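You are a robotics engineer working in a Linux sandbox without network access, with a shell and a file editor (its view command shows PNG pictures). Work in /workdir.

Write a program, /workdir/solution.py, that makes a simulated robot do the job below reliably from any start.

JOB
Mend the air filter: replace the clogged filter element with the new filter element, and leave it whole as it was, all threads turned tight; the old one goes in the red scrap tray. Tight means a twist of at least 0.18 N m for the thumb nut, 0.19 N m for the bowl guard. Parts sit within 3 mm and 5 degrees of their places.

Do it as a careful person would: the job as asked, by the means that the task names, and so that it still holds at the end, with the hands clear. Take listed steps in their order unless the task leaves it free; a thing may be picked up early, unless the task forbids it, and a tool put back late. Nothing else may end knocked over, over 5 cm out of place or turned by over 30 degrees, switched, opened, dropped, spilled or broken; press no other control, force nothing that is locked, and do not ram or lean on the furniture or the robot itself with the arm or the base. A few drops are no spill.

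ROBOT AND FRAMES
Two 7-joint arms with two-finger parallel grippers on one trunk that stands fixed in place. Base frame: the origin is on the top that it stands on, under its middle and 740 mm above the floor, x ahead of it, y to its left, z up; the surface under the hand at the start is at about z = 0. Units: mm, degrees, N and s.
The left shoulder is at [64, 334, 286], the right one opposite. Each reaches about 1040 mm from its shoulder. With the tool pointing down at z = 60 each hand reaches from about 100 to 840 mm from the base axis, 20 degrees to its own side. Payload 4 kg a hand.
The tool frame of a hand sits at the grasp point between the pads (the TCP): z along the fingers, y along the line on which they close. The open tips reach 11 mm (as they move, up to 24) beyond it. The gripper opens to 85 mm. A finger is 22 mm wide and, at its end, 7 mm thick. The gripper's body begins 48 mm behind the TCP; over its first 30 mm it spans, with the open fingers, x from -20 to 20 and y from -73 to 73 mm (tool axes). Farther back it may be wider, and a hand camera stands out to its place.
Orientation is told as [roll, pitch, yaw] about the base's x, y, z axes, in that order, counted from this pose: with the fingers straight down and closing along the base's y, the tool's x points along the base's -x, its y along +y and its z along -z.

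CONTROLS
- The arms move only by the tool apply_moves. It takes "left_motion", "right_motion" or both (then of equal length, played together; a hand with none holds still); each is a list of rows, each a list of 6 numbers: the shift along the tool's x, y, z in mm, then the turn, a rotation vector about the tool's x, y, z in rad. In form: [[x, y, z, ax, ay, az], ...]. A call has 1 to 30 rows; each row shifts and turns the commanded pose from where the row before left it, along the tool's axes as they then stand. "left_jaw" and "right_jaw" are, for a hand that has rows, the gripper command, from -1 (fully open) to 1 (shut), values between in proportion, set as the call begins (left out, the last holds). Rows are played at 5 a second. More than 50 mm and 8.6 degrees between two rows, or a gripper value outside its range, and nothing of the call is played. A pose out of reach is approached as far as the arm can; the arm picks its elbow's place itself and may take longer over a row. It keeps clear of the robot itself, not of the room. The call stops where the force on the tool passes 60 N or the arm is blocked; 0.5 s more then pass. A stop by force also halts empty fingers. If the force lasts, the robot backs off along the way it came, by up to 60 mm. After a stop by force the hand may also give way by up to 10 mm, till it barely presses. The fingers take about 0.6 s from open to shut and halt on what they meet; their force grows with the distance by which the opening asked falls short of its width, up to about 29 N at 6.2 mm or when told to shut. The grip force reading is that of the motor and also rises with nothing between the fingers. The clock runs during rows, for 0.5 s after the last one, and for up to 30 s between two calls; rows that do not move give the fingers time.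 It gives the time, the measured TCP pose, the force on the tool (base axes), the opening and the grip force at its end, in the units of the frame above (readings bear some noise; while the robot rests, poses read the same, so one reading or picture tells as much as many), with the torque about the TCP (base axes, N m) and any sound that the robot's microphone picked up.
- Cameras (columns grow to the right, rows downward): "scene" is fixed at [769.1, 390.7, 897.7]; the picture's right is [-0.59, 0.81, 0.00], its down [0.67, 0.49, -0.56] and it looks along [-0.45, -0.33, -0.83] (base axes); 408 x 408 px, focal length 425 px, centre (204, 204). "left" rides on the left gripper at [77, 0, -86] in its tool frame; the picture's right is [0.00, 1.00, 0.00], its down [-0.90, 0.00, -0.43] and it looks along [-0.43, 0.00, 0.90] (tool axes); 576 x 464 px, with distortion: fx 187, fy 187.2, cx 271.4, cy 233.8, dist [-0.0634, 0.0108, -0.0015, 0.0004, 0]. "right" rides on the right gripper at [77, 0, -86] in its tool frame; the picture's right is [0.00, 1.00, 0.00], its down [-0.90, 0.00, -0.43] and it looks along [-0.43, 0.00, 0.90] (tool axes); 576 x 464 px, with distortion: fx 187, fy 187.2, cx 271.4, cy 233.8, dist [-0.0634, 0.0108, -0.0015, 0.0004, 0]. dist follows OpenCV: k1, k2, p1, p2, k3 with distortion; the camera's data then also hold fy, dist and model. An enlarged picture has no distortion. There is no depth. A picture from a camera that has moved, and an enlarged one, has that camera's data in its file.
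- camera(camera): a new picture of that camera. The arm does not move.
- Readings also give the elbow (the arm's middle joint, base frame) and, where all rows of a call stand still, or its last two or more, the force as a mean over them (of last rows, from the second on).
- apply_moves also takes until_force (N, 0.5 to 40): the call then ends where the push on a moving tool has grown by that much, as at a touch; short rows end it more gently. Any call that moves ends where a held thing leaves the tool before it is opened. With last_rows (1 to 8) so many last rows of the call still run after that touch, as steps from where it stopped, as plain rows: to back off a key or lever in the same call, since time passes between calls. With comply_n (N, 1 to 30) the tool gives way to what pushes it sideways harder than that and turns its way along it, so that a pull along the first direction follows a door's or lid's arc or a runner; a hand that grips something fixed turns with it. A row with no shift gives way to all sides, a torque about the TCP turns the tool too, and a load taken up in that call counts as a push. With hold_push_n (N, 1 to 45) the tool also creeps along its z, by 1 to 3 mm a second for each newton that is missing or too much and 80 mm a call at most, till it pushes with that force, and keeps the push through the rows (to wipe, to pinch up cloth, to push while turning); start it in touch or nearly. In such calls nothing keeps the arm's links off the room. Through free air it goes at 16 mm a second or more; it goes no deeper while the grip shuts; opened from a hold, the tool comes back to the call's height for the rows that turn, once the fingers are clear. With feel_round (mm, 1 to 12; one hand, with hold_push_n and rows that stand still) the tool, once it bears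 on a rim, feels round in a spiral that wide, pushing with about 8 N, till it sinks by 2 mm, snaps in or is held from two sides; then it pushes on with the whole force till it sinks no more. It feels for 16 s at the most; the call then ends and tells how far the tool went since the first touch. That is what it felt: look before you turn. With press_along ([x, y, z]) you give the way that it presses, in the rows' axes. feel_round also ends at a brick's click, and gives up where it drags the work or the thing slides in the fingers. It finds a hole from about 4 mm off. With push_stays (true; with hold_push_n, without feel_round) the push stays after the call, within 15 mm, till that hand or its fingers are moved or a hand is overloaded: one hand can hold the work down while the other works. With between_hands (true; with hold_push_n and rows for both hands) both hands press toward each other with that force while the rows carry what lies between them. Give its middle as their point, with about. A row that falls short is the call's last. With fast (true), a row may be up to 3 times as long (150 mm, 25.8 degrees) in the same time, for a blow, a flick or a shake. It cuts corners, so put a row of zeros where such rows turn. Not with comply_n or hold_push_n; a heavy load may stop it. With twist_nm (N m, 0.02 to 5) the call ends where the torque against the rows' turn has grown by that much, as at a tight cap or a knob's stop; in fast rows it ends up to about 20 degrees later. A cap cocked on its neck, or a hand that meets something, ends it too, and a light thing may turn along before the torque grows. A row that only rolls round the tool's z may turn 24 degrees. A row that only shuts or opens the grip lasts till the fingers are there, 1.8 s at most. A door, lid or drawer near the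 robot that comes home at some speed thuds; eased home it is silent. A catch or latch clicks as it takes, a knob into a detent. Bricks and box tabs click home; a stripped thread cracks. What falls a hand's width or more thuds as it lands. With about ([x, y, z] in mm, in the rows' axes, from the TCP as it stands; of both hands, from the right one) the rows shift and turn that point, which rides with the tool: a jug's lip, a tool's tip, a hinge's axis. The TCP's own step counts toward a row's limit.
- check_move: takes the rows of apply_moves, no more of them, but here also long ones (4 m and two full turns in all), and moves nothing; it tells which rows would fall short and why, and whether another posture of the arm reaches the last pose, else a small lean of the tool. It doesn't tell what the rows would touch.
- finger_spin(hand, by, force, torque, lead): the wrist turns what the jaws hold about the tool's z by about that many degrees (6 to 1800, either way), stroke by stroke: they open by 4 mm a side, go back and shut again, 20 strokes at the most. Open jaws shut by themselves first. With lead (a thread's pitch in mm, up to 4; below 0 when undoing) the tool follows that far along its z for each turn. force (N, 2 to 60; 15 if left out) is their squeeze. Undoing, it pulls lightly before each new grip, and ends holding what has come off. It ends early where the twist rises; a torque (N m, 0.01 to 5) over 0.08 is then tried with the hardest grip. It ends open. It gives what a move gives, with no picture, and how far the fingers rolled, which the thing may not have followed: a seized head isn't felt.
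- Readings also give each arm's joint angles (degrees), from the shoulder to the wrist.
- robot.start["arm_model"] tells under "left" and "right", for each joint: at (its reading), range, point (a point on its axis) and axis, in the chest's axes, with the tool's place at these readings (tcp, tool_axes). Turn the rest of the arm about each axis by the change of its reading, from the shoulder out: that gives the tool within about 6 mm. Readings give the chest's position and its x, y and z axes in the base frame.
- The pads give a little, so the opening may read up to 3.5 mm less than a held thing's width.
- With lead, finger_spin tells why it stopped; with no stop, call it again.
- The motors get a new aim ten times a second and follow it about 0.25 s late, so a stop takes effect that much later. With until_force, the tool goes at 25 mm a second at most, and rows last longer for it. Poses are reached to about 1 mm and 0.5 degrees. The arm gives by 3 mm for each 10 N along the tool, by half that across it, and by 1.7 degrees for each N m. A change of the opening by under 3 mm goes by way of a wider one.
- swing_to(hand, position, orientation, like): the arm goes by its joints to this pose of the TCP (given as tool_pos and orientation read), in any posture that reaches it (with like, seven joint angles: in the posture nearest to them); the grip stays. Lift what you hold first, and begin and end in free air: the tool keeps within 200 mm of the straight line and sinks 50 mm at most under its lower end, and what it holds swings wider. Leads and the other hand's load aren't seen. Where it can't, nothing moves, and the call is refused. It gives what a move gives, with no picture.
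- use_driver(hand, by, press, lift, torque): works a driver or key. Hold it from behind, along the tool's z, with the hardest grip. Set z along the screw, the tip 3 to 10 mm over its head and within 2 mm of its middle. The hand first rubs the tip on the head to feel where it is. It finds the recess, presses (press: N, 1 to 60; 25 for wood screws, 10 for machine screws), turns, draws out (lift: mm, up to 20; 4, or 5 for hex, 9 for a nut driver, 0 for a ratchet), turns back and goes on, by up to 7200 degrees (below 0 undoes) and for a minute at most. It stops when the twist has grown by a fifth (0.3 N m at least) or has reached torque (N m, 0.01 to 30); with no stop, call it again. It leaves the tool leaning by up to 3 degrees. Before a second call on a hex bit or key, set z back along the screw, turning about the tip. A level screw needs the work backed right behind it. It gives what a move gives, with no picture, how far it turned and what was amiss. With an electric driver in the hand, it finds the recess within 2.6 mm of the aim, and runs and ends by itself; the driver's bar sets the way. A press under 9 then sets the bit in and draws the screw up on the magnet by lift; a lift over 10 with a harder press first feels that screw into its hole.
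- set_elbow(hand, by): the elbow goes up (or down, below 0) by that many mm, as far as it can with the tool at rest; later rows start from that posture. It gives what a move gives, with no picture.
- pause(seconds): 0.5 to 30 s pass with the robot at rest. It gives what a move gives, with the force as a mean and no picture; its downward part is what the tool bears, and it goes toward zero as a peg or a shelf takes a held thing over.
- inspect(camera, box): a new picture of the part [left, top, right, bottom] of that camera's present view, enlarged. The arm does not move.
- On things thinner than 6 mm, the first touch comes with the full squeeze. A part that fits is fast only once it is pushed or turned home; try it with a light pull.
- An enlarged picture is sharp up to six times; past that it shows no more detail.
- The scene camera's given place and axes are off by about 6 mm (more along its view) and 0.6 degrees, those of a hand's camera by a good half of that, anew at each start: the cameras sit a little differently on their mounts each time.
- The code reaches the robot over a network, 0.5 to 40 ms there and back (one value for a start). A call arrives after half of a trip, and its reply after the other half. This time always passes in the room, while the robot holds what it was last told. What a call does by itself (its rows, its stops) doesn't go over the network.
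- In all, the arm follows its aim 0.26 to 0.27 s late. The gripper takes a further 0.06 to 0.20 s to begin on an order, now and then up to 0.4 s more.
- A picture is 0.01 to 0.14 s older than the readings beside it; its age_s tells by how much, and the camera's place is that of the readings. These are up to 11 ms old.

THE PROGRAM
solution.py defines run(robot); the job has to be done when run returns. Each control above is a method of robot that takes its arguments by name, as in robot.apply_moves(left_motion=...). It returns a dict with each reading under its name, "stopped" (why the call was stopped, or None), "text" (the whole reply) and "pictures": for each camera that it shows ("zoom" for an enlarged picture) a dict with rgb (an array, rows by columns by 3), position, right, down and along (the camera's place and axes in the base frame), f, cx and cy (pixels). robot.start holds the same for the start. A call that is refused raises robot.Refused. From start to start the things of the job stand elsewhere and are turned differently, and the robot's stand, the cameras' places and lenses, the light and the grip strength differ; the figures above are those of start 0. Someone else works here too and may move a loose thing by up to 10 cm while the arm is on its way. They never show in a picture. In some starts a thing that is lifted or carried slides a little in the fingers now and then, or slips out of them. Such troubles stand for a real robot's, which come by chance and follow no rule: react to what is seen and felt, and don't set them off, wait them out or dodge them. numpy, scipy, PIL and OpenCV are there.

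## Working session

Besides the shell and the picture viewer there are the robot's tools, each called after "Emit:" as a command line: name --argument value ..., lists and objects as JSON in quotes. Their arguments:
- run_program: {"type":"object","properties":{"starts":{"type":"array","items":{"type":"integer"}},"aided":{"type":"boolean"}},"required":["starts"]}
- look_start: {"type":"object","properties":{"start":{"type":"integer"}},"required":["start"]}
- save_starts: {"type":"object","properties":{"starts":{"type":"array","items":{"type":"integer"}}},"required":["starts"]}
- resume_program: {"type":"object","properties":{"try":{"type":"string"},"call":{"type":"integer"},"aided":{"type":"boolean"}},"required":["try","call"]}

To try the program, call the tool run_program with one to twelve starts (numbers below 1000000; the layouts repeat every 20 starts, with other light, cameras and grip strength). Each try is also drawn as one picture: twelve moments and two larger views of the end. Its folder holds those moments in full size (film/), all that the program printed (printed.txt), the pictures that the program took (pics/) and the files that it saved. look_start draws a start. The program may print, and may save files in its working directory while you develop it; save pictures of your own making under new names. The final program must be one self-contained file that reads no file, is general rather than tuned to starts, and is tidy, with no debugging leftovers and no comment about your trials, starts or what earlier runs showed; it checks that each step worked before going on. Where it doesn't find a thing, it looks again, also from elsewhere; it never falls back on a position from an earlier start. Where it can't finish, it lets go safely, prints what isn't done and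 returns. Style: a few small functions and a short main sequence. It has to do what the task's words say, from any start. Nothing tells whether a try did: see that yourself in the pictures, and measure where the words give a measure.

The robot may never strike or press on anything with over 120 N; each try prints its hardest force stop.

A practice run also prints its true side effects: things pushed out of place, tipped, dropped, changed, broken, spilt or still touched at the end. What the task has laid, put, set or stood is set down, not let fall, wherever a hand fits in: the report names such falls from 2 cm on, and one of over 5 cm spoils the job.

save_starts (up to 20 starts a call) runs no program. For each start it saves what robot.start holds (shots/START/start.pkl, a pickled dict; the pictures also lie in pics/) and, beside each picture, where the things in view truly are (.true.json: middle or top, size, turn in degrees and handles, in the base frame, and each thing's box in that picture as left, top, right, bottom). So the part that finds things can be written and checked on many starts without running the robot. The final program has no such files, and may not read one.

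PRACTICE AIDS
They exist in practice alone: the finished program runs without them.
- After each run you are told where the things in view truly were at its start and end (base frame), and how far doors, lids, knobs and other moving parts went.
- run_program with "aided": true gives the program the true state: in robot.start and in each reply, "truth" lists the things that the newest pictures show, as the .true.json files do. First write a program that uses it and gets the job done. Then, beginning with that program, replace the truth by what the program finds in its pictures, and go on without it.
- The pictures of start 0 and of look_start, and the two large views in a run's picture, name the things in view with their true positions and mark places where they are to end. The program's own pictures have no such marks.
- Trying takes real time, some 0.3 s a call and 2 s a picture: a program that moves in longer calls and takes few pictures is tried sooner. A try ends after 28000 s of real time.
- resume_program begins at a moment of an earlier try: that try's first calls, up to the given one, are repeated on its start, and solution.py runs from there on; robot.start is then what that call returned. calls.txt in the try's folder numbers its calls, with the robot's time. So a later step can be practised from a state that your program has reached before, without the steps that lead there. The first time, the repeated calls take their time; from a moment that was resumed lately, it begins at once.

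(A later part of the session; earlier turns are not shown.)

```bash
cd /workdir && ls && cat main.py
```

```text
__pycache__
brief.py
dbg.py
ed.py
lib0.py
lib1.py
lib2.py
main.py
old
pics
psheet.py
runs
sheet.py
shots
solution.py
start0
t1.py
t2.py
t3.py
t4.py
v
vis.py
"""Replace the element of an air filter.

One hand takes the stack apart, parks the parts on the bench, lays the clogged element in the
scrap tray and builds the stack up again. Every part is round and is found by matching circles.
Lengths are in mm and angles in degrees.
"""
from collections import namedtuple

import cv2
import numpy as np
from scipy import ndimage
from scipy.optimize import least_squares
from scipy.signal import fftconvolve
from scipy.spatial.transform import Rotation

# rim, core: (radius, height above the foot) of the outer edge and of the hole or nub on top.
# seat: height of the foot on the filter. grip: height of the TCP above the foot.
# colour: ranges of warmth, greenness and lightness, counted from those of the bench.
Part = namedtuple('Part', 'name rim core seat grip colour pitch', defaults=[0])
GUARD = Part('bowl guard', (28, 104.5), (8, 105), 50.5, 91, ((-.9, -.2), (-.2, .1), (-1.3, .5)), 2)
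BOWL = Part('bowl', (24, 91), (4.75, 103), 60, 80, ((-.7, -.1), (-.2, .1), (-.6, .6)))
NUT = Part('thumb nut', (13, 14), (3.4, 14), 128, 27, ((-.3, 1.2), (.06, .45), (-1.3, .8)), 1)
BAFFLE = Part('baffle disc', (19.3, 9), (3.55, 12), 116, 26, ((-1.3, -.1), (.25, 1.3), (-1.3, .5)))
OLD = Part('clogged element', (15, 39.5), (3.75, 40), 76, 40, ((-.15, .6), (-.2, .07), (-1.8, -.2)))
NEW = Part('new element', (15, 39.5), (3.75, 40), 76, 40, ((-.8, -.12), (-.2, .1), (-.3, 1)))

THREAD_LENGTH = 6
TIGHT = 0.26                # N m, a good margin over what the job asks
STUD_TOP, BOWL_TOP, TRAY_FLOOR = 140, 163, 4
CARRY_Z, LOOK_Z = 175, 300  # heights of a carried part's foot and of the TCP while searching
SHOULDER = (64, 334)
WRIST_RANGE = 160
DOWN = np.diag([-1.0, 1.0, -1.0])
HAND_OUTLINE = np.array([(0, 40), (0, -40), (0, 70), (0, -70), (-40, 0),
                         (65, 25), (65, -25), (100, 20), (100, -20)])


class Trouble(Exception):
    """A step did not go as it should."""


def require(condition, complaint):
    if not condition:
        raise Trouble(complaint)


def distance(a, b):
    """Distance in plan."""
    return np.linalg.norm(np.asarray(a)[..., :2] - np.asarray(b)[..., :2], axis=-1)


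def tool_axes(yaw, lean=0):
    return Rotation.from_euler('ZY', [yaw, lean], degrees=True).as_matrix() @ DOWN


# ---------------------------------------------------------------- seeing

class View:
    """A picture that maps points of the room to colours; mount corrects the camera's seat."""

    def __init__(self, picture, mount=np.zeros(6)):
        self.picture = picture
        axes = np.column_stack([picture['right'], picture['down'], picture['along']])
        self.place = picture['position'] + axes @ mount[:3]
        self.axes = axes @ Rotation.from_rotvec(mount[3:], degrees=True).as_matrix()

    def pixels(self, points):
        lens = self.picture
        ray = (points - self.place) @ self.axes
        x, y = (np.clip(ray[..., i] / np.maximum(ray[..., 2], 1), -3, 3) for i in (0, 1))
        k1, k2, p1, p2, k3 = lens.get('dist', np.zeros(5))
        r2 = x * x + y * y
        gain = 1 + r2 * (k1 + r2 * (k2 + r2 * k3))
        u = x * gain + 2 * p1 * x * y + p2 * (r2 + 2 * x * x)
        v = y * gain + 2 * p2 * x * y + p1 * (r2 + 2 * y * y)
        return (np.float32(lens['cx'] + lens['f'] * u),
                np.float32(lens['cy'] + lens.get('fy', lens['f']) * v))

    def colours(self, points):
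        """Black where a point lies outside the picture."""
        return cv2.remap(np.float32(self.picture['rgb']), *self.pixels(points), cv2.INTER_LINEAR)

    def tints(self, points):
        """Warmth, greenness and lightness on a log scale, so that the light only shifts them."""
        r, g, b = np.moveaxis(np.log(cv2.blur(self.colours(points), (3, 3)) + 12), -1, 0)
        return np.dstack([r - b, g - (r + b) / 2, g])


def grid(centre, half, z, step):
    """A level square of points."""
    ticks = np.arange(-half, half + step / 2, step)
    x, y = np.meshgrid(centre[0] + ticks, centre[1] + ticks)
    return np.dstack([x, y, np.full_like(x, z)]).astype(float)


def bench_tint(view):
    tints = view.tints(grid((400, 0), 330, 0, 4)).reshape(-1, 3)
    warm = tints[(tints[:, 0] > 0.1) & (abs(tints[:, 1]) < 0.2)]
    return np.median(warm[warm[:, 0] > 0.6 * np.percentile(warm[:, 0], 85)], axis=0)


def is_bench(tints):
    warmth, green, light = np.moveaxis(tints, -1, 0)
    return (warmth > -0.23) & (warmth < 0.45) & (abs(green) < 0.14) & (light > -0.8)


def offsets(radius, step):
    """The offsets within a square kernel, as complex numbers."""
    ticks = np.arange(-int(radius / step), int(radius / step) + 1) * step
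    return np.add.outer(1j * ticks, ticks)


def ring_share(mask, inner, outer, step):
    """For each point, the share of a ring round it that the mask covers."""
    reach = abs(offsets(outer, step))
    ring = (reach >= inner) & (reach <= outer)
    return fftconvolve(mask.astype(float), ring / ring.sum(), 'same')


def circle_match(view, points, radius, step, far_side=False):
    """For each point, how well the edges follow a circle round it, from -1 to 1."""
    plan = cv2.GaussianBlur(view.colours(points), (0, 0), 1)
    edges = ((cv2.Sobel(plan, -1, 1, 0) + 1j * cv2.Sobel(plan, -1, 0, 1)) ** 2).sum(axis=2)
    edges /= abs(edges) + (0.25 * (plan.mean(axis=2) + 40)) ** 2
    offset = offsets(radius + 3 * step, step)
    ring = np.exp(-0.5 * ((abs(offset) - radius) / step) ** 2)
    away = complex(*(points.mean(axis=(0, 1)) - view.place)[:2])
    if far_side and abs(away) > 25:
        ring *= (offset / away).real <= 0  # the kernel is mirrored by the convolution
    return fftconvolve(edges, ring / ring.sum() * np.exp(-2j * np.angle(offset)), 'same').real


def best_point(score, points):
    """The highest score and where it lies, between the grid's points."""
    i, j = np.unravel_index(score.argmax(), score.shape)
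    near = np.s_[max(i - 1, 0):i + 2, max(j - 1, 0):j + 2]
    weights = score[near] - score[near].min() + 1e-9
    return score[i, j], np.average(points[near][..., :2].reshape(-1, 2), 0, weights.ravel())


def sight(view, part, around, foot, within, step=0.15):
    """Score and place of a part's top in a close picture."""
    rim, core = (grid(around, within + part.rim[0] + 2, foot + z, step)
                 for _, z in (part.rim, part.core))
    score = (circle_match(view, rim, part.rim[0], step)
             + 2 * circle_match(view, core, part.core[0], step, far_side=part is BOWL)) / 3
    return best_point(score * (distance(core, around) < within), core)


def pick_out(view, bench, part, around, foot, within, step):
    """Score and place of a part among other things: by shape, colour and the bench round it."""
    radius = part.rim[0]
    rim, core = (grid(around, within + radius + 50, foot + z, step)
                 for _, z in (part.rim, part.core))
    shape = (circle_match(view, rim, radius, step)
             + circle_match(view, core, part.core[0], step, far_side=part is BOWL)) / 2
    tints = view.tints(rim) - bench
    low, high = np.transpose(part.colour)
    coloured = ((tints > low) & (tints < high)).all(axis=2)
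    face = ring_share(coloured, part.core[0] + 2, radius - 2, step)
    ground = ring_share(is_bench(tints), radius + 10, radius + 50, step)
    inside = abs(rim[..., :2] - around[:2]).max(axis=2) < within
    return best_point(shape * np.minimum(face / 0.6, 1) * np.minimum(ground / 0.2, 1) * inside, rim)


def find_tray(view, bench):
    """The middle of what shows of the red tray, or None."""
    points = grid((400, 0), 450, 25, 2)
    warmth, green, _ = np.moveaxis(view.tints(points) - bench, -1, 0)
    blobs, count = ndimage.label(ndimage.binary_opening((warmth > 0.2) & (green < -0.25)))
    if not count:
        return None
    largest = blobs == np.bincount(blobs[blobs > 0]).argmax()
    middle, sides, _ = cv2.minAreaRect(np.float32(points[largest][:, :2]))
    return np.array(middle) if 50 < min(sides) and max(sides) < 190 else None


def fit_mount(sightings, z):
    """The camera's true seat and the place of a point at height z, seen from several sides."""
    def misfits(guess):
        for view, point in sightings:
            true = View(view.picture, guess[:6])
            ray = true.axes @ view.axes.T @ ([*point, z] - view.place)
            yield from (true.place + ray * (z - true.place[2]) / ray[2])[:2] - guess[6:]

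    fit = least_squares(lambda guess: [*misfits(guess), *guess[:3] / 12, *guess[3:6] / 1.4],
                        [*np.zeros(6), *sightings[0][1]])
    return fit.x[:6], fit.x[6:], abs(fit.fun[:-6]).max()


# ---------------------------------------------------------------- moving

class Hand:
    """One arm and its camera. A pose is [x, y, z, yaw, lean]; lean tips the fingers towards
    the camera's side. The rows are steps from the commanded pose, so that pose is kept as aim."""

    def __init__(self, robot, side):
        self.robot, self.side, self.reply = robot, side, robot.start
        self.sign = 1 if side == 'left' else -1
        self.shoulder = np.multiply(SHOULDER, (1, self.sign))
        self.aim = self.pose_near(self.outward_yaw(self.place) - self.sign * self.wrist)
        self.aim_axes = self.axes
        self.load = None
        self.mount = np.zeros(6)
        picture = robot.start['pictures'][side]
        level = DOWN @ self.axes.T
        self.camera_seat = {key: level @ picture[key] for key in ('right', 'down', 'along')}
        self.camera_seat['position'] = level @ (picture['position'] - self.place)
        self.finder = View({**picture, **self.camera_seat})

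    def read(self, name):
        return self.reply[f'{self.side}_{name}']

    @property
    def place(self):
        return np.array(self.read('tool_pos'))

    @property
    def axes(self):
        return Rotation.from_euler('xyz', self.read('orientation'), degrees=True).as_matrix() @ DOWN

    @property
    def wrist(self):
        return self.read('joint angles')[6]

    def pose_near(self, yaw):
        """The measured pose, its yaw counted in the same turn as the given one."""
        axes = self.axes
        measured, lean = np.degrees([np.arctan2(-axes[0, 1], axes[1, 1]), np.arcsin(axes[2, 0])])
        return np.array([*self.place, yaw + (measured - yaw + 180) % 360 - 180, lean])

    def outward_yaw(self, spot):
        """The yaw that puts the camera on the side away from the shoulder."""
        x, y = spot[:2] - self.shoulder
        return np.degrees(np.arctan2(y, x)) + self.sign * 180

    def yaw_range(self, spot):
        """The lowest and highest yaw that the wrist allows over a spot."""
        return self.outward_yaw(spot) + np.array([-WRIST_RANGE, WRIST_RANGE])

    def play(self, path, jaw=None, rest=0, **options):
        """Go through the poses in one call; tell whether it ended at a touch or a twist."""
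        yaw, wrist, rows = self.aim[3], self.wrist, []
        for pose in path:
            turn = Rotation.from_matrix(self.aim_axes.T @ tool_axes(*pose[3:])).as_rotvec()
            if abs(turn[2]) > np.radians(8.2):
                turn[:2] = 0
            rows.append([*map(float, self.aim_axes.T @ (pose - self.aim)[:3]), *map(float, turn)])
            self.aim_axes = self.aim_axes @ Rotation.from_rotvec(turn).as_matrix()
            self.aim = np.array(pose)
        arguments = {f'{self.side}_motion': rows + [[0.0] * 6] * rest}
        if jaw is not None:
            arguments[f'{self.side}_jaw'] = 1 - 2 * min(jaw, 85) / 85
        self.reply = self.robot.apply_moves(**arguments, **options)
        return self.take_stock(yaw - self.sign * (self.wrist - wrist), options)

    def take_stock(self, yaw, options):
        """Bring the aim in line with how a call ended, and make sure of the load."""
        stop = self.reply['stopped'] or ''
        pose = self.pose_near(yaw if stop else self.aim[3])
        failed = any(words in stop for words in ('limit', 'blocked', 'left the tool'))
        failed |= distance(pose, self.aim) > 12 or not stop and abs(pose - self.aim)[3] > 6
        if failed or 'measured' in stop:
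            self.aim, self.aim_axes = pose, self.axes
        elif stop or 'hold_push_n' in options:
            turned = pose[3] - self.aim[3] if 'twist_nm' in options and stop else 0
            self.aim[2:4] = pose[2], self.aim[3] + turned
            self.aim_axes = tool_axes(turned) @ DOWN @ self.aim_axes
        if self.load and not self.holds(self.load):
            name, self.load = self.load.name, None
            raise Trouble(f'the {name} slipped out of the fingers')
        require(not failed, stop or 'a pose is out of reach')
        return bool(stop)

    def holds(self, part):
        return -5 < self.read('opening') - 2 * part.rim[0] < 3.5

    def glide(self, goal, jaw=None):
        """A straight move through free air, eased at both ends."""
        start, span = self.aim.copy(), goal - self.aim
        count = int(1.6 * max(np.linalg.norm(span[:3]) / 48, np.linalg.norm(span[3:]) / 8)) + 1
        path = [start + span * (1 - np.cos(np.pi * i / count)) / 2 for i in range(1, count + 1)]
        for i in range(0, count, 30):
            self.play(path[i:i + 30], jaw)
        drift = Rotation.from_matrix(self.aim_axes.T @ self.axes).as_rotvec()
        self.aim_axes = self.aim_axes @ Rotation.from_rotvec(0.2 * drift).as_matrix()
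        self.aim[:3] += 0.2 * (self.place - self.aim[:3])

    def rise_to(self, z):
        self.glide(np.r_[self.aim[:2], z, self.aim[3:]])

    def travel(self, spot, z, yaw=None, lean=0, jaw=None):
        """Up over everything on the bench, across to the spot and down to z."""
        clear = CARRY_Z + (self.load.grip if self.load else 25)
        if yaw is None:
            yaw = np.clip(self.aim[3], *self.yaw_range(spot))
        goal = np.r_[spot, z, yaw, lean]
        if np.linalg.norm(np.delete(goal - self.aim, 2)) > 5:
            if self.aim[2] < clear - 3:
                self.rise_to(clear)
            self.glide(np.r_[spot, max(z, clear), yaw, lean], jaw)
            if z >= clear:
                return
        self.glide(goal, jaw)

    def settle(self, spot, z, within=0.6):
        """Trim away what the joints' friction leaves of a move."""
        for _ in range(6):
            error = np.r_[spot, z] - self.place
            if max(np.linalg.norm(error[:2]), abs(error[2]) / 1.5) < within:
                return
            self.glide(self.aim + [*(0.7 * error), 0, 0])

    def feel_to(self, spot, z, force):
        """Go slowly up or down; tell whether something stopped the hand on the way."""
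        goal = np.r_[spot, z, self.aim[3:]]
        count = min(int(abs(z - self.aim[2]) / 4.5) + 1, 30)
        return self.play(np.linspace(self.aim, goal, count + 1)[1:], until_force=force)

    def roll(self, angle, climb=0, step=23, **options):
        """Turn about the fingers' axis; tell how far it went."""
< truncated lines 345-398 >
...nd = self.bench = self.axis = self.tray = None
        self.places = {}
        self.on_filter = {GUARD, BOWL, NUT, BAFFLE, OLD}

    def get_ready(self):
        """Find the filter, give the job to the hand on its side and move the other one away."""
        hands = [Hand(self.robot, side) for side in ('left', 'right')]
        views = [View(self.robot.start['pictures'][hand.side]) for hand in hands]
        benches = [bench_tint(view) for view in views]
        for x in (300, 450, None):
            score, self.axis = max((pick_out(view, bench, GUARD, (420, 0), GUARD.seat, 300, 1.5)
                                    for view, bench in zip(views, benches)), key=lambda s: s[0])
            if score > 0.3:
                break
            require(x, 'the filter is not to be seen')
            for hand in hands:
                hand.travel(np.array([x, hand.sign * 170]), 400)
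            views = [hand.look() for hand in hands]
        worker = int(self.axis[1] < 0)
        self.hand, self.bench, idle = hands[worker], benches[worker], hands[1 - worker]
        idle.travel(np.array([350, idle.sign * 300]), 440)
        self.places[NEW] = max((pick_out(view, bench, NEW, (420, 0), 0, 400, 1.5)
                                for view, bench in zip(views, benches)), key=lambda s: s[0])[1]
        trays = [find_tray(view, bench) for view, bench in zip(views, benches)]
        self.tray = next(spot for spot in (*trays, self.axis) if spot is not None)

    def calibrate(self):
        """Look at the guard from several sides, to learn the filter's axis and the camera's seat."""
        hand, top, sightings = self.hand, GUARD.seat + GUARD.core[1], []

        def take_in(view, within, step):
            score, point = sight(view, GUARD, self.axis, GUARD.seat, within, step)
            require(score > 0.35, 'the top of the guard is not to be made out')
            return view, point

        hand.look_down(self.axis)
        for turn, height in ((None, None), (240, 45), (120, 45), (0, 45), (0, 0)):
            if turn is not None:
                hand.travel(self.axis, top + height, hand.yaw_range(self.axis)[0] + turn, jaw=85)
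            sightings.append(take_in(hand.zoom(self.axis, top, 45), 18, 0.4))
            hand.mount, self.axis, _ = fit_mount(sightings, top)
        sightings = [take_in(View(view.picture, hand.mount), 3, 0.15) for view, _ in sightings]
        hand.mount, self.axis, misfit = fit_mount(sightings, top)
        require(misfit < 1, 'the views of the guard do not agree')

    def room(self, view, around, half, part):
        """A function that tells how much bare bench there is round points, but for the part."""
        step = 3
        points = grid(around, half, 0, step)
        bare = ndimage.median_filter(is_bench(view.tints(points) - self.bench), 5)
        if part in self.places and not self.hand.load:
            bare |= distance(points, self.places[part]) < 1.5 * part.rim[0] + 15
        for other, place in self.places.items():
            if other is not part:
                bare &= distance(points, place) > other.rim[0] + 10
        depth = ndimage.distance_transform_edt(bare) - ndimage.distance_transform_edt(~bare)
        return lambda at: step * ndimage.map_coordinates(
            depth, np.moveaxis((at - points[0, 0, :2])[..., ::-1] / step, -1, 0),
            order=1, mode='nearest')

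    def roomiest_yaw(self, room, spot):
        """The yaw at which fingers and camera stay farthest from other things."""
        def crowding(yaw):
            gaps = room(spot + HAND_OUTLINE @ tool_axes(yaw)[:2, :2].T)
            return (np.maximum(40 - gaps, 0) ** 2).sum() + abs(yaw - self.hand.aim[3]) / 2
        return min(np.linspace(*self.hand.yaw_range(spot), 36)[1:-1], key=crowding)

    def viewpoints(self, first):
        """The given spot, then spots all over the bench, the nearest first."""
        spots = [np.array([x, self.axis[1] + self.hand.sign * y])
                 for x in (150, 350, 550, 750) for y in (-50, 180)]
        return [first, *sorted(spots, key=lambda spot: distance(spot, first))]

    def find(self, part):
        """Search the bench until the part stands under the camera; give that picture."""
        for spot in self.viewpoints(self.places[part]):
            for _ in range(3):
                self.hand.look_down(spot)
                view = self.hand.zoom(spot, 0, 165)
                score, seen = pick_out(view, self.bench, part, spot, 0, 140, 0.7)
                if score < 0.3:
                    break
                self.places[part] = seen
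                if distance(seen, spot) < 25:
                    return view
                spot = seen
        raise Trouble(f'the {part.name} is not to be seen')

    def pick_up(self, part):
        """Take a part from the bench; give how far it sits from the TCP along the tool's x."""
        hand = self.hand
        view = self.find(part)
        spot = self.places[part]
        reach = distance(spot, hand.shoulder)
        if reach < 660:
            yaw, lean = self.roomiest_yaw(self.room(view, spot, 150, part), spot), 0
        else:
            yaw, lean = hand.outward_yaw(spot), np.degrees(np.arcsin(min((reach - 630) / 310, .7)))
        hand.travel(spot, part.core[1] + 45, yaw, lean, jaw=2 * part.rim[0] + 26)
        view = hand.zoom(spot, part.core[1], part.rim[0] + 15)
        score, spot = sight(view, part, spot, 0, within=12)
        require(score > 0.35, f'the {part.name} is no longer where it was')
        self.places[part] = spot
        aim, z = spot - 10 * tool_axes(yaw, lean)[:2, 2], part.grip + lean / 10
        require(not hand.feel_to(aim, z + 1, 6), f'something is in the way to the {part.name}')
        hand.settle(aim, z)
        offset = (spot - hand.place[:2]) @ hand.axes[:2, 0]
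        require(hand.grasp(part), f'the fingers missed the {part.name}')
        if lean:
            self.park()
            return self.pick_up(part)
        return offset

    def set_down(self, spot, floor, yaw=None):
        """Lower the load until it stands, let go and rise."""
        hand, part = self.hand, self.hand.load
        hand.travel(spot, floor + part.grip + 25, yaw, hand.aim[4])
        touched = hand.feel_to(spot, floor + part.grip - 12, 3)
        require(touched, f'the {part.name} did not come to stand')
        self.places[part] = hand.place[:2]
        hand.release(part, gap=24)
        hand.rise_to(CARRY_Z + 25)

    def park(self):
        """Set the load down on a free patch of the bench, on the hand's own side of the filter."""
        hand, part = self.hand, self.hand.load
        lookout = self.axis + [0, hand.sign * 100]
        sideways = np.clip(hand.sign * 270, *hand.yaw_range(lookout))
        hand.travel(lookout, CARRY_Z + part.grip, sideways, hand.aim[4])
        room = self.room(hand.look(), lookout, 360, part)
        spots = grid(lookout, 300, 0, 10)[..., :2].reshape(-1, 2)
        reach = distance(spots, hand.shoulder)
        spots = spots[(reach > 250) & (reach < 600) & (spots[:, 0] > 200)
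                      & (hand.sign * (spots - self.axis)[:, 1] > 0)]
        spot = spots[(np.minimum(room(spots), 85) - distance(spots, self.axis) / 10).argmax()]
        require(room(spot[None]) > 45, f'there is no free place for the {part.name}')
        self.set_down(spot, 0, self.roomiest_yaw(room, spot))

    def scrap(self):
        """Stand the load in the middle of the tray."""
        hand = self.hand
        for spot in self.viewpoints(self.tray):
            for _ in range(3):
                hand.look_down(spot, CARRY_Z + hand.load.grip)
                middle = find_tray(hand.look(), self.bench)
                if middle is None:
                    break
                if distance(middle, spot) < 25:
                    return self.set_down(middle, TRAY_FLOOR)
                spot = self.tray = middle
        raise Trouble('the scrap tray is not to be seen')

    def regrip(self, part, turned_up, end):
        """Let go, roll to one end of the wrist's range and grip the part where it now is."""
        hand = self.hand
        z = part.seat + part.grip + np.clip(turned_up * part.pitch / 360, 0, THREAD_LENGTH)
        hand.release(part, gap=14)
        hand.roll(hand.yaw_range(self.axis)[end] - hand.aim[3], z - hand.aim[2])
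        hand.settle(self.axis, z, within=1)
        require(hand.grasp(part), f'the fingers lost the {part.name}')

    def is_fast(self):
        """Pull lightly to tell whether the thread holds the load."""
        return self.hand.feel_to(self.hand.aim[:2], self.hand.aim[2] + 12, 6)

    def unscrew(self, part):
        hand, whole = self.hand, 360 * THREAD_LENGTH / part.pitch
        turned = hand.roll(12, step=3)
        while turned < 2 * whole:
            stroke = min(hand.yaw_range(self.axis)[1] - hand.aim[3], max(whole + 40 - turned, 120))
            turned += hand.roll(stroke, np.clip(whole - turned, 0, stroke) * part.pitch / 360)
            if turned > whole and not self.is_fast():
                return
            self.regrip(part, turned, end=0)
        raise Trouble(f'the {part.name} does not come off')

    def screw_tight(self, part):
        """Run the part down its thread, then tighten it in small steps, feeling the twist."""
        hand, whole = self.hand, 360 * THREAD_LENGTH / part.pitch
        turned = hand.roll(-90, hold_push_n=4, twist_nm=0.2)
        self.regrip(part, whole - turned, end=1)
        turned += hand.roll(-300, hold_push_n=4, twist_nm=0.2)
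        require(self.is_fast(), f'the thread of the {part.name} did not catch')
        self.regrip(part, whole - turned, end=1)
        twist, firm_steps, feel_until = 0, 0, 0
        while twist < 1.7 * TIGHT and firm_steps < 4:
            require(turned < whole + 720, f'the {part.name} does not get tight')
            stroke = hand.aim[3] - hand.yaw_range(self.axis)[0]
            if stroke < 8:
                self.regrip(part, whole - turned, end=1)
            elif feel_until <= turned < whole - 40:
                stroke = min(stroke, whole - 35 - turned)
                turned += hand.roll(-stroke, -stroke * part.pitch / 360, twist_nm=0.2)
                feel_until = turned + 15 * bool(hand.reply['stopped'])
            else:
                stroke = 3 if twist > 0.08 else 7
                turned += hand.roll(-stroke, -stroke * part.pitch / 360, rest=2)
                twist = hand.read('torque')[2]
                firm_steps += twist > TIGHT
                if twist > 0.12:
                    feel_until = turned + 15
        require(turned > whole - 300, f'the {part.name} jammed on its thread')

    def pull_off(self, part):
        """Grip a part on the filter, undo it and lift it clear; tell whether it was there."""
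        hand, z = self.hand, part.seat + part.grip
        yaw = hand.yaw_range(self.axis)[0] if part.pitch else None
        hand.travel(self.axis, z + 40, yaw, jaw=2 * part.rim[0] + 20)
        require(not hand.feel_to(self.axis, z + 1, 6), f'something is in the way to the {part.name}')
        hand.settle(self.axis, z)
        self.places[part] = self.axis
        if not hand.grasp(part):
            return False
        if part.pitch:
            self.unscrew(part)
        stuck = hand.feel_to(self.axis, CARRY_Z + part.grip, 15)
        require(not stuck, f'the {part.name} sticks on the filter')
        return True

    def lower_on(self, part, offset):
        """Bring the load over the filter, see that it has not slid, and lower it to its rest."""
        hand, as_gripped = self.hand, self.hand.load_offset()
        require(as_gripped is not None and distance(as_gripped, (0, 0)) < 4,
                f'the {part.name} sits badly in the fingers')
        yaw = np.clip(hand.aim[3], *hand.yaw_range(self.axis) + (100, 0))
        spot = self.axis - offset * tool_axes(yaw)[:2, 0]
        above = (BOWL_TOP if part is GUARD else STUD_TOP) + 8 + part.grip
        hand.travel(spot, CARRY_Z + part.grip, yaw)
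        now = hand.load_offset()
        require(now is not None and distance(now, as_gripped) < 0.7,
                f'the {part.name} slid in the fingers')
        hand.rise_to(above)
        hand.settle(spot, above)
        rest = part.seat + part.grip + THREAD_LENGTH * bool(part.pitch)
        hand.feel_to(spot, rest - 6, 5)
        for _ in range(3):
            if hand.place[2] > rest + 1.5:
                hand.play([], rest=2, hold_push_n=5, feel_round=3)
        require(abs(hand.place[2] - rest) < 2, f'the {part.name} does not go down to its place')

    def take_off(self, part):
        """Move a part from the filter, or from where it fell, to the bench or the tray."""
        if part not in self.on_filter or not self.pull_off(part):
            self.on_filter.discard(part)
            self.pick_up(part)
        self.scrap() if part is OLD else self.park()
        self.on_filter.discard(part)

    def put_on(self, part):
        """Fetch a part, seat it on the filter and tighten it if it has a thread."""
        if part in self.on_filter:
            self.take_off(part)
        self.lower_on(part, self.pick_up(part))
        self.on_filter.add(part)
        del self.places[part]
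        if part.pitch:
            self.screw_tight(part)
        self.hand.release(part)
        self.hand.rise_to(CARRY_Z + 25)

    def recover(self):
        """Get the hand empty and clear after a step went wrong."""
        hand, part = self.hand, self.hand.load
        if part:
            try:
                if not hand.feel_to(hand.aim[:2], CARRY_Z + part.grip, 10):
                    self.on_filter.discard(part)
                    self.park()
            except Trouble as trouble:
                print(f'Could not park the {part.name}: {trouble}.')
        if hand.load:
            hand.feel_to(hand.aim[:2], part.grip - 10, 3)
            hand.release(part)
        hand.rise_to(max(hand.aim[2], CARRY_Z + 25))

    def insist(self, step, *arguments, tries=6):
        """Do a step, starting it afresh whenever it goes wrong."""
        for left in reversed(range(tries)):
            try:
                return step(*arguments)
            except Trouble as trouble:
                print(f'Trouble: {trouble}.')
                self.recover()
                require(left, str(trouble))


def run(robot):
    job = Job(robot)
    steps = [(f'take off the {part.name}', job.take_off, part)
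             for part in (GUARD, BOWL, NUT, BAFFLE, OLD)]
    steps += [(f'fit the {part.name}', job.put_on, part) for part in (NEW, BAFFLE, NUT, BOWL, GUARD)]
    try:
        job.get_ready()
        job.insist(job.calibrate)
        while steps:
            job.insist(*steps[0][1:])
            del steps[0]
        job.hand.rise_to(LOOK_Z)
        print('The filter is mended.')
    except (Trouble, robot.Refused) as trouble:
        print(f'Stopped, as {trouble}. Not done: ' + ', '.join(step[0] for step in steps) + '.')
```

```bash
cd /workdir && cat dbg.py ed.py brief.py && ls runs runs/018
```

```text
# ---- development logging
import time as _t, traceback as _tb, sys as _s
class _Proxy:
    def __init__(s, robot): s._r = robot; s.start = robot.start; s.Refused = robot.Refused; s.n = 0; s.t0=_t.time()
    def __getattr__(s, name):
        def call(**kw):
            s.n += 1
            who = []; f = _s._getframe(1)
            while f and len(who) < 5 and f.f_code.co_name not in ('insist', 'run'):
                who.append(f.f_code.co_name); f = f.f_back
            r = getattr(s._r, name)(**kw)
            h = kw.get('camera') or ('left' if 'left_motion' in kw else 'right')
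            if name == 'apply_moves':
                hand = _s._getframe(1).f_locals.get('self')
                print(s.n, r['clock'], '/'.join(who[:0:-1]), len(kw[h + '_motion']), r[h + '_tool_pos'], 'e', np.round(np.array(r[h + '_tool_pos']) - hand.aim[:3], 1).tolist(), r[h + '_orientation'], 'j7', r[h + '_joint angles'][6],
                      'F', r.get(h + '_mean force', r[h + '_ft_force']), 'M', r[h + '_torque'][2], 'el', r[h+'_elbow'][2], 'gf', r[h+'_grip_force'], 'op', r[h + '_opening'], (r['stopped'] or '').split('): ')[-1][:150],
                      {k: v for k, v in r.items() if not k.startswith(('left', 'right', 'chest', 'clock', 'text', 'truth', 'pictures', 'stopped'))} or '')
            else: print(s.n, name, '/'.join(who[::-1]), f'real {_t.time()-s.t0:.0f}')
            return r
        return call
def _log(fn):
    def g(*a, **k):
        r = fn(*a, **k)
        print('   >', fn.__name__, [x.name for x in a if isinstance(x, Part)], [np.round(x, 2).tolist() for x in r] if isinstance(r, tuple) else r)
        return r
    return g
for _n in ('sight', 'pick_out', 'find_tray', 'fit_mount', 'bench_tint'): globals()[_n] = _log(globals()[_n])
_run = run
def run(robot): _run(_Proxy(robot))
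class Ed:
    def __init__(s,f='main.py'): s.f=f; s.s=open(f).read()
    def rep(s,a,b):
        assert s.s.count(a)==1,(a,s.s.count(a)); s.s=s.s.replace(a,b)
    def between(s,a,b,new):
        assert s.s.count(a)==1,(a,s.s.count(a)); i=s.s.index(a); j=s.s.index(b,i+1); s.s=s.s[:i]+new+s.s[j:]
    def save(s): open(s.f,'w').write(s.s)
import sys,re
for d in sys.argv[1:]:
    L=open(d+'/printed.txt').read().split('\n');print('==',d)
    for l in L:
        if l.startswith('   >') or not l[:1].isdigit(): print(l[:170])
        elif ' e [' in l and (l.split(' op ')[1].strip().count(' ')>0): print(re.sub(r' e \[.*?\] \[.*?\] j7 \S+','',l)[:200].replace('the force on the tool changed by as much as was asked; the commanded pose now lies on the','TOUCH').split('TOUCH')[0])
runs:
002_start9
003_start9
004_start9
005_start9
006_start9
007_start9
008_start9
009_start9
010_start4
011_start4
012_start4
013_start4
014_start4
015_start4
016_start4
017_start2
017_start4
018_start20
018_start21
018_start23
018_start28
018_start32
018_start33
018_start35
018_start36ls: cannot access 'runs/018': No such file or directory
```

```bash
cd /workdir && sed -n 338,402p main.py
```

```text
        self.play([], jaw=2 * part.rim[0] + gap, rest=1)

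    def look(self):
        return View(self.robot.camera(camera=self.side)['pictures'][self.side], self.mount)

    def zoom(self, spot, z, half):
        """An enlarged picture of a level square."""
        corners = (grid(spot, half, z, half) - self.place) @ self.axes @ DOWN
        u, v = self.finder.pixels(corners)
        height, width = self.finder.picture['rgb'].shape[:2]
        box = np.clip([u.min(), v.min(), u.max(), v.max()],
                      [0, 0, 40, 40], [width - 41, height - 41, width - 1, height - 1])
        reply = self.robot.inspect(camera=self.side, box=[int(edge) for edge in box])
        return View(reply['pictures']['zoom'], self.mount)

    def look_down(self, spot, z=LOOK_Z):
        """Bring the camera as nearly over the spot as the arm reaches."""
        reach = distance(spot, self.shoulder)
        over = np.clip(reach + self.camera_seat['position'][0], 220, 600) / reach
        self.travel(self.shoulder + (spot - self.shoulder) * over, z, self.outward_yaw(spot))

    def load_offset(self):
        """Where the top of the load shows from the TCP, or None if it is far from there."""
        part = self.load
        view = self.zoom(self.place, self.place[2] - part.grip + part.core[1], part.rim[0] + 8)
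        view = View({**view.picture, **self.camera_seat}, self.mount)
        score, offset = sight(view, part, (0, 0), -part.grip, within=7)
        return offset if score > 0.3 else None


# ---------------------------------------------------------------- the job

class Job:
    """The working hand, the filter's axis and where each part was last seen."""

    def __init__(self, robot):
        self.robot = robot
        self.hand = self.bench = self.axis = self.tray = None
        self.places = {}
        self.on_filter = {GUARD, BOWL, NUT, BAFFLE, OLD}

    def get_ready(self):
        """Find the filter, give the job to the hand on its side and move the other one away."""
        hands = [Hand(self.robot, side) for side in ('left', 'right')]
        views = [View(self.robot.start['pictures'][hand.side]) for hand in hands]
        benches = [bench_tint(view) for view in views]
        for x in (300, 450, None):
            score, self.axis = max((pick_out(view, bench, GUARD, (420, 0), GUARD.seat, 300, 1.5)
                                    for view, bench in zip(views, benches)), key=lambda s: s[0])
            if score > 0.3:
                break
            require(x, 'the filter is not to be seen')
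            for hand in hands:
                hand.travel(np.array([x, hand.sign * 170]), 400)
            views = [hand.look() for hand in hands]
        worker = int(self.axis[1] < 0)
        self.hand, self.bench, idle = hands[worker], benches[worker], hands[1 - worker]
        idle.travel(np.array([350, idle.sign * 300]), 440)
        self.places[NEW] = max((pick_out(view, bench, NEW, (420, 0), 0, 400, 1.5)
                                for view, bench in zip(views, benches)), key=lambda s: s[0])[1]
        trays = [find_tray(view, bench) for view, bench in zip(views, benches)]
        self.tray = next(spot for spot in (*trays, self.axis) if spot is not None)

    def calibrate(self):
        """Look at the guard from several sides, to learn the filter's axis and the camera's seat."""
```

```bash
cd /workdir && grep -v '^   >' runs/018_start21/printed.txt | grep -n -E "unscrew|screw_tight|Trouble|regrip" | cut -c1-215 | head -50
```

```text
16:16 35.0 take_off/pull_off/unscrew/roll 5 [411.2, 84.6, 142.0] e [0.8, -0.8, 0.6] [0.0, 0.0, -4.2] j7 88.5 F [-0.4, -0.5, 2.6] M -0.32 el 443.2 gf 37.6 op 55.2  
17:17 40.6 take_off/pull_off/unscrew/roll 14 [410.3, 83.9, 143.5] e [-0.1, -1.5, 0.3] [0.0, -0.4, -71.5] j7 -176.1 F [-2.2, -7.1, -0.3] M -0.03 el 622.4 gf 37.3 op 55.2  
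18:Trouble: a pose is out of reach.
30:29 65.5 take_off/pull_off/unscrew/roll 5 [409.8, 84.9, 141.3] e [0.1, -0.2, 0.1] [0.0, 0.1, -3.8] j7 88.8 F [-3.1, -1.0, -0.2] M -0.04 el 452.8 gf 39.6 op 55.8  
31:30 71.1 take_off/pull_off/unscrew/roll 14 [410.0, 84.9, 142.9] e [0.3, -0.2, 0.0] [0.0, 0.0, -72.5] j7 -175.6 F [-0.9, -2.5, 0.0] M -0.04 el 620.5 gf 38.9 op 55.8  
32:Trouble: a pose is out of reach.
43:41 95.1 take_off/pull_off/unscrew/roll 5 [409.9, 85.0, 142.3] e [-0.1, -0.4, -0.2] [-0.4, -0.1, -4.0] j7 88.8 F [0.5, -0.9, 0.4] M -0.02 el 450.8 gf 39.2 op 55.0  
44:42 100.8 take_off/pull_off/unscrew/roll 14 [409.9, 85.2, 143.8] e [-0.1, -0.2, -0.4] [-0.1, -0.1, -70.6] j7 -176.1 F [-1.1, -5.4, -2.3] M -0.02 el 625.4 gf 39.4 op 55.0  
45:Trouble: a pose is out of reach.
61:58 128.7 take_off/pull_off/unscrew/roll 5 [409.8, 85.1, 141.5] e [-0.3, -0.6, -0.1] [0.0, -0.1, -4.0] j7 89.1 F [0.8, -5.1, 0.4] M -0.07 el 454.3 gf 39.7 op 55.9  
62:59 134.3 take_off/pull_off/unscrew/roll 14 [410.6, 87.4, 142.8] e [0.5, 1.7, -0.6] [-0.8, -0.5, -70.6] j7 -175.4 F [-1.8, -2.8, 0.4] M -0.03 el 622.6 gf 38.8 op 55.9  
63:Trouble: a pose is out of reach.
78:Trouble: the bowl guard is no longer where it was.
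124:119 235.6 take_off/pull_off/unscrew/roll 5 [409.6, 85.1, 155.3] e [0.1, 0.0, 0.5] [-0.2, 0.1, -3.8] j7 89.5 F [-1.7, -2.5, 1.1] M -0.07 el 460.5 gf 39.3 op 26.5  
125:120 241.2 take_off/pull_off/unscrew/roll 14 [410.0, 85.2, 156.3] e [0.5, 0.1, 0.6] [0.0, -0.4, -69.7] j7 -175.5 F [-1.3, -4.9, 0.6] M -0.03 el 631.8 gf 39.7 op 26.5  
126:Trouble: a pose is out of reach.
139:133 266.9 take_off/pull_off/unscrew/roll 5 [410.0, 84.7, 155.0] e [0.3, 0.3, 0.4] [0.1, -0.1, -3.7] j7 89.5 F [2.2, 2.2, 0.5] M 0.03 el 464.1 gf 39.8 op 27.4  
140:134 272.6 take_off/pull_off/unscrew/roll 14 [410.1, 84.5, 155.8] e [0.4, 0.1, 0.3] [-0.1, -0.4, -69.8] j7 -175.7 F [2.6, -3.7, -2.3] M 0.03 el 630.1 gf 40.1 op 27.0  
141:Trouble: a pose is out of reach.
153:146 296.9 take_off/pull_off/unscrew/roll 5 [410.3, 84.9, 156.0] e [-0.0, -0.5, 0.4] [0.1, 0.2, -3.8] j7 89.9 F [-2.9, -1.4, 2.7] M 0.01 el 463.2 gf 39.5 op 27.1  
154:147 302.5 take_off/pull_off/unscrew/roll 14 [409.9, 85.1, 156.6] e [-0.4, -0.3, 0.1] [-0.2, -0.3, -69.4] j7 -175.9 F [-3.8, -2.9, -2.2] M 0.04 el 627.4 gf 40.4 op 26.6  
155:Trouble: a pose is out of reach.
167:159 327.0 take_off/pull_off/unscrew/roll 5 [409.4, 84.9, 155.8] e [0.0, 0.3, -0.2] [0.1, 0.0, -4.1] j7 90.0 F [-2.3, -2.6, 0.5] M -0.04 el 464.7 gf 40.6 op 27.3  
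168:160 332.6 take_off/pull_off/unscrew/roll 14 [409.7, 85.4, 156.5] e [0.3, 0.8, -0.4] [0.0, -0.2, -70.1] j7 -175.6 F [-0.1, -0.2, -0.3] M 0.01 el 629.0 gf 39.9 op 27.3  
169:Trouble: a pose is out of reach.
183:174 359.6 take_off/pull_off/unscrew/roll 5 [410.5, 84.9, 155.4] e [0.2, 0.4, -0.0] [-0.1, 0.2, -3.8] j7 89.8 F [0.9, -0.6, -2.4] M 0.05 el 463.0 gf 39.8 op 27.1  
184:175 365.1 take_off/pull_off/unscrew/roll 14 [410.2, 84.5, 156.5] e [-0.1, -0.0, 0.2] [-0.1, -0.1, -70.0] j7 -176.0 F [-1.8, -2.2, -3.9] M 0.01 el 628.5 gf 40.1 op 27.1  
185:Trouble: a pose is out of reach.
196:186 390.2 take_off/pull_off/unscrew/roll 5 [409.8, 85.0, 155.2] e [-0.2, -0.4, -0.8] [-0.1, 0.1, -3.9] j7 89.8 F [-1.5, -4.0, -0.5] M -0.01 el 464.5 gf 40.2 op 27.1  
197:187 395.8 take_off/pull_off/unscrew/roll 14 [410.0, 85.2, 156.1] e [-0.0, -0.2, -0.8] [-0.1, -0.1, -69.6] j7 -175.9 F [-1.0, -5.9, -0.9] M -0.02 el 629.7 gf 40.0 op 27.1  
198:Trouble: a pose is out of reach.
```

```bash
cd /workdir && sed -n 312,340p main.py
```

```text
            self.glide(self.aim + [*(0.7 * error), 0, 0])

    def feel_to(self, spot, z, force):
        """Go slowly up or down; tell whether something stopped the hand on the way."""
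        goal = np.r_[spot, z, self.aim[3:]]
        count = min(int(abs(z - self.aim[2]) / 4.5) + 1, 30)
        return self.play(np.linspace(self.aim, goal, count + 1)[1:], until_force=force)

    def roll(self, angle, climb=0, step=23, **options):
        """Turn about the fingers' axis; tell how far it went."""
        start = self.aim.copy()
        count = min(int(abs(angle) / step) + 1, 30)
        self.play(np.linspace(start, start + [0, 0, climb, angle, 0], count + 1)[1:], **options)
        return abs(self.aim[3] - start[3])

    def grasp(self, part):
        """Shut the fingers; tell whether they have the part."""
        self.play([], jaw=0, rest=1)
        if self.holds(part):
            self.load = part
        else:
            self.release(part)
        return self.load is part

    def release(self, part, gap=16):
        self.load = None
        self.play([], jaw=2 * part.rim[0] + gap, rest=1)

    def look(self):
```

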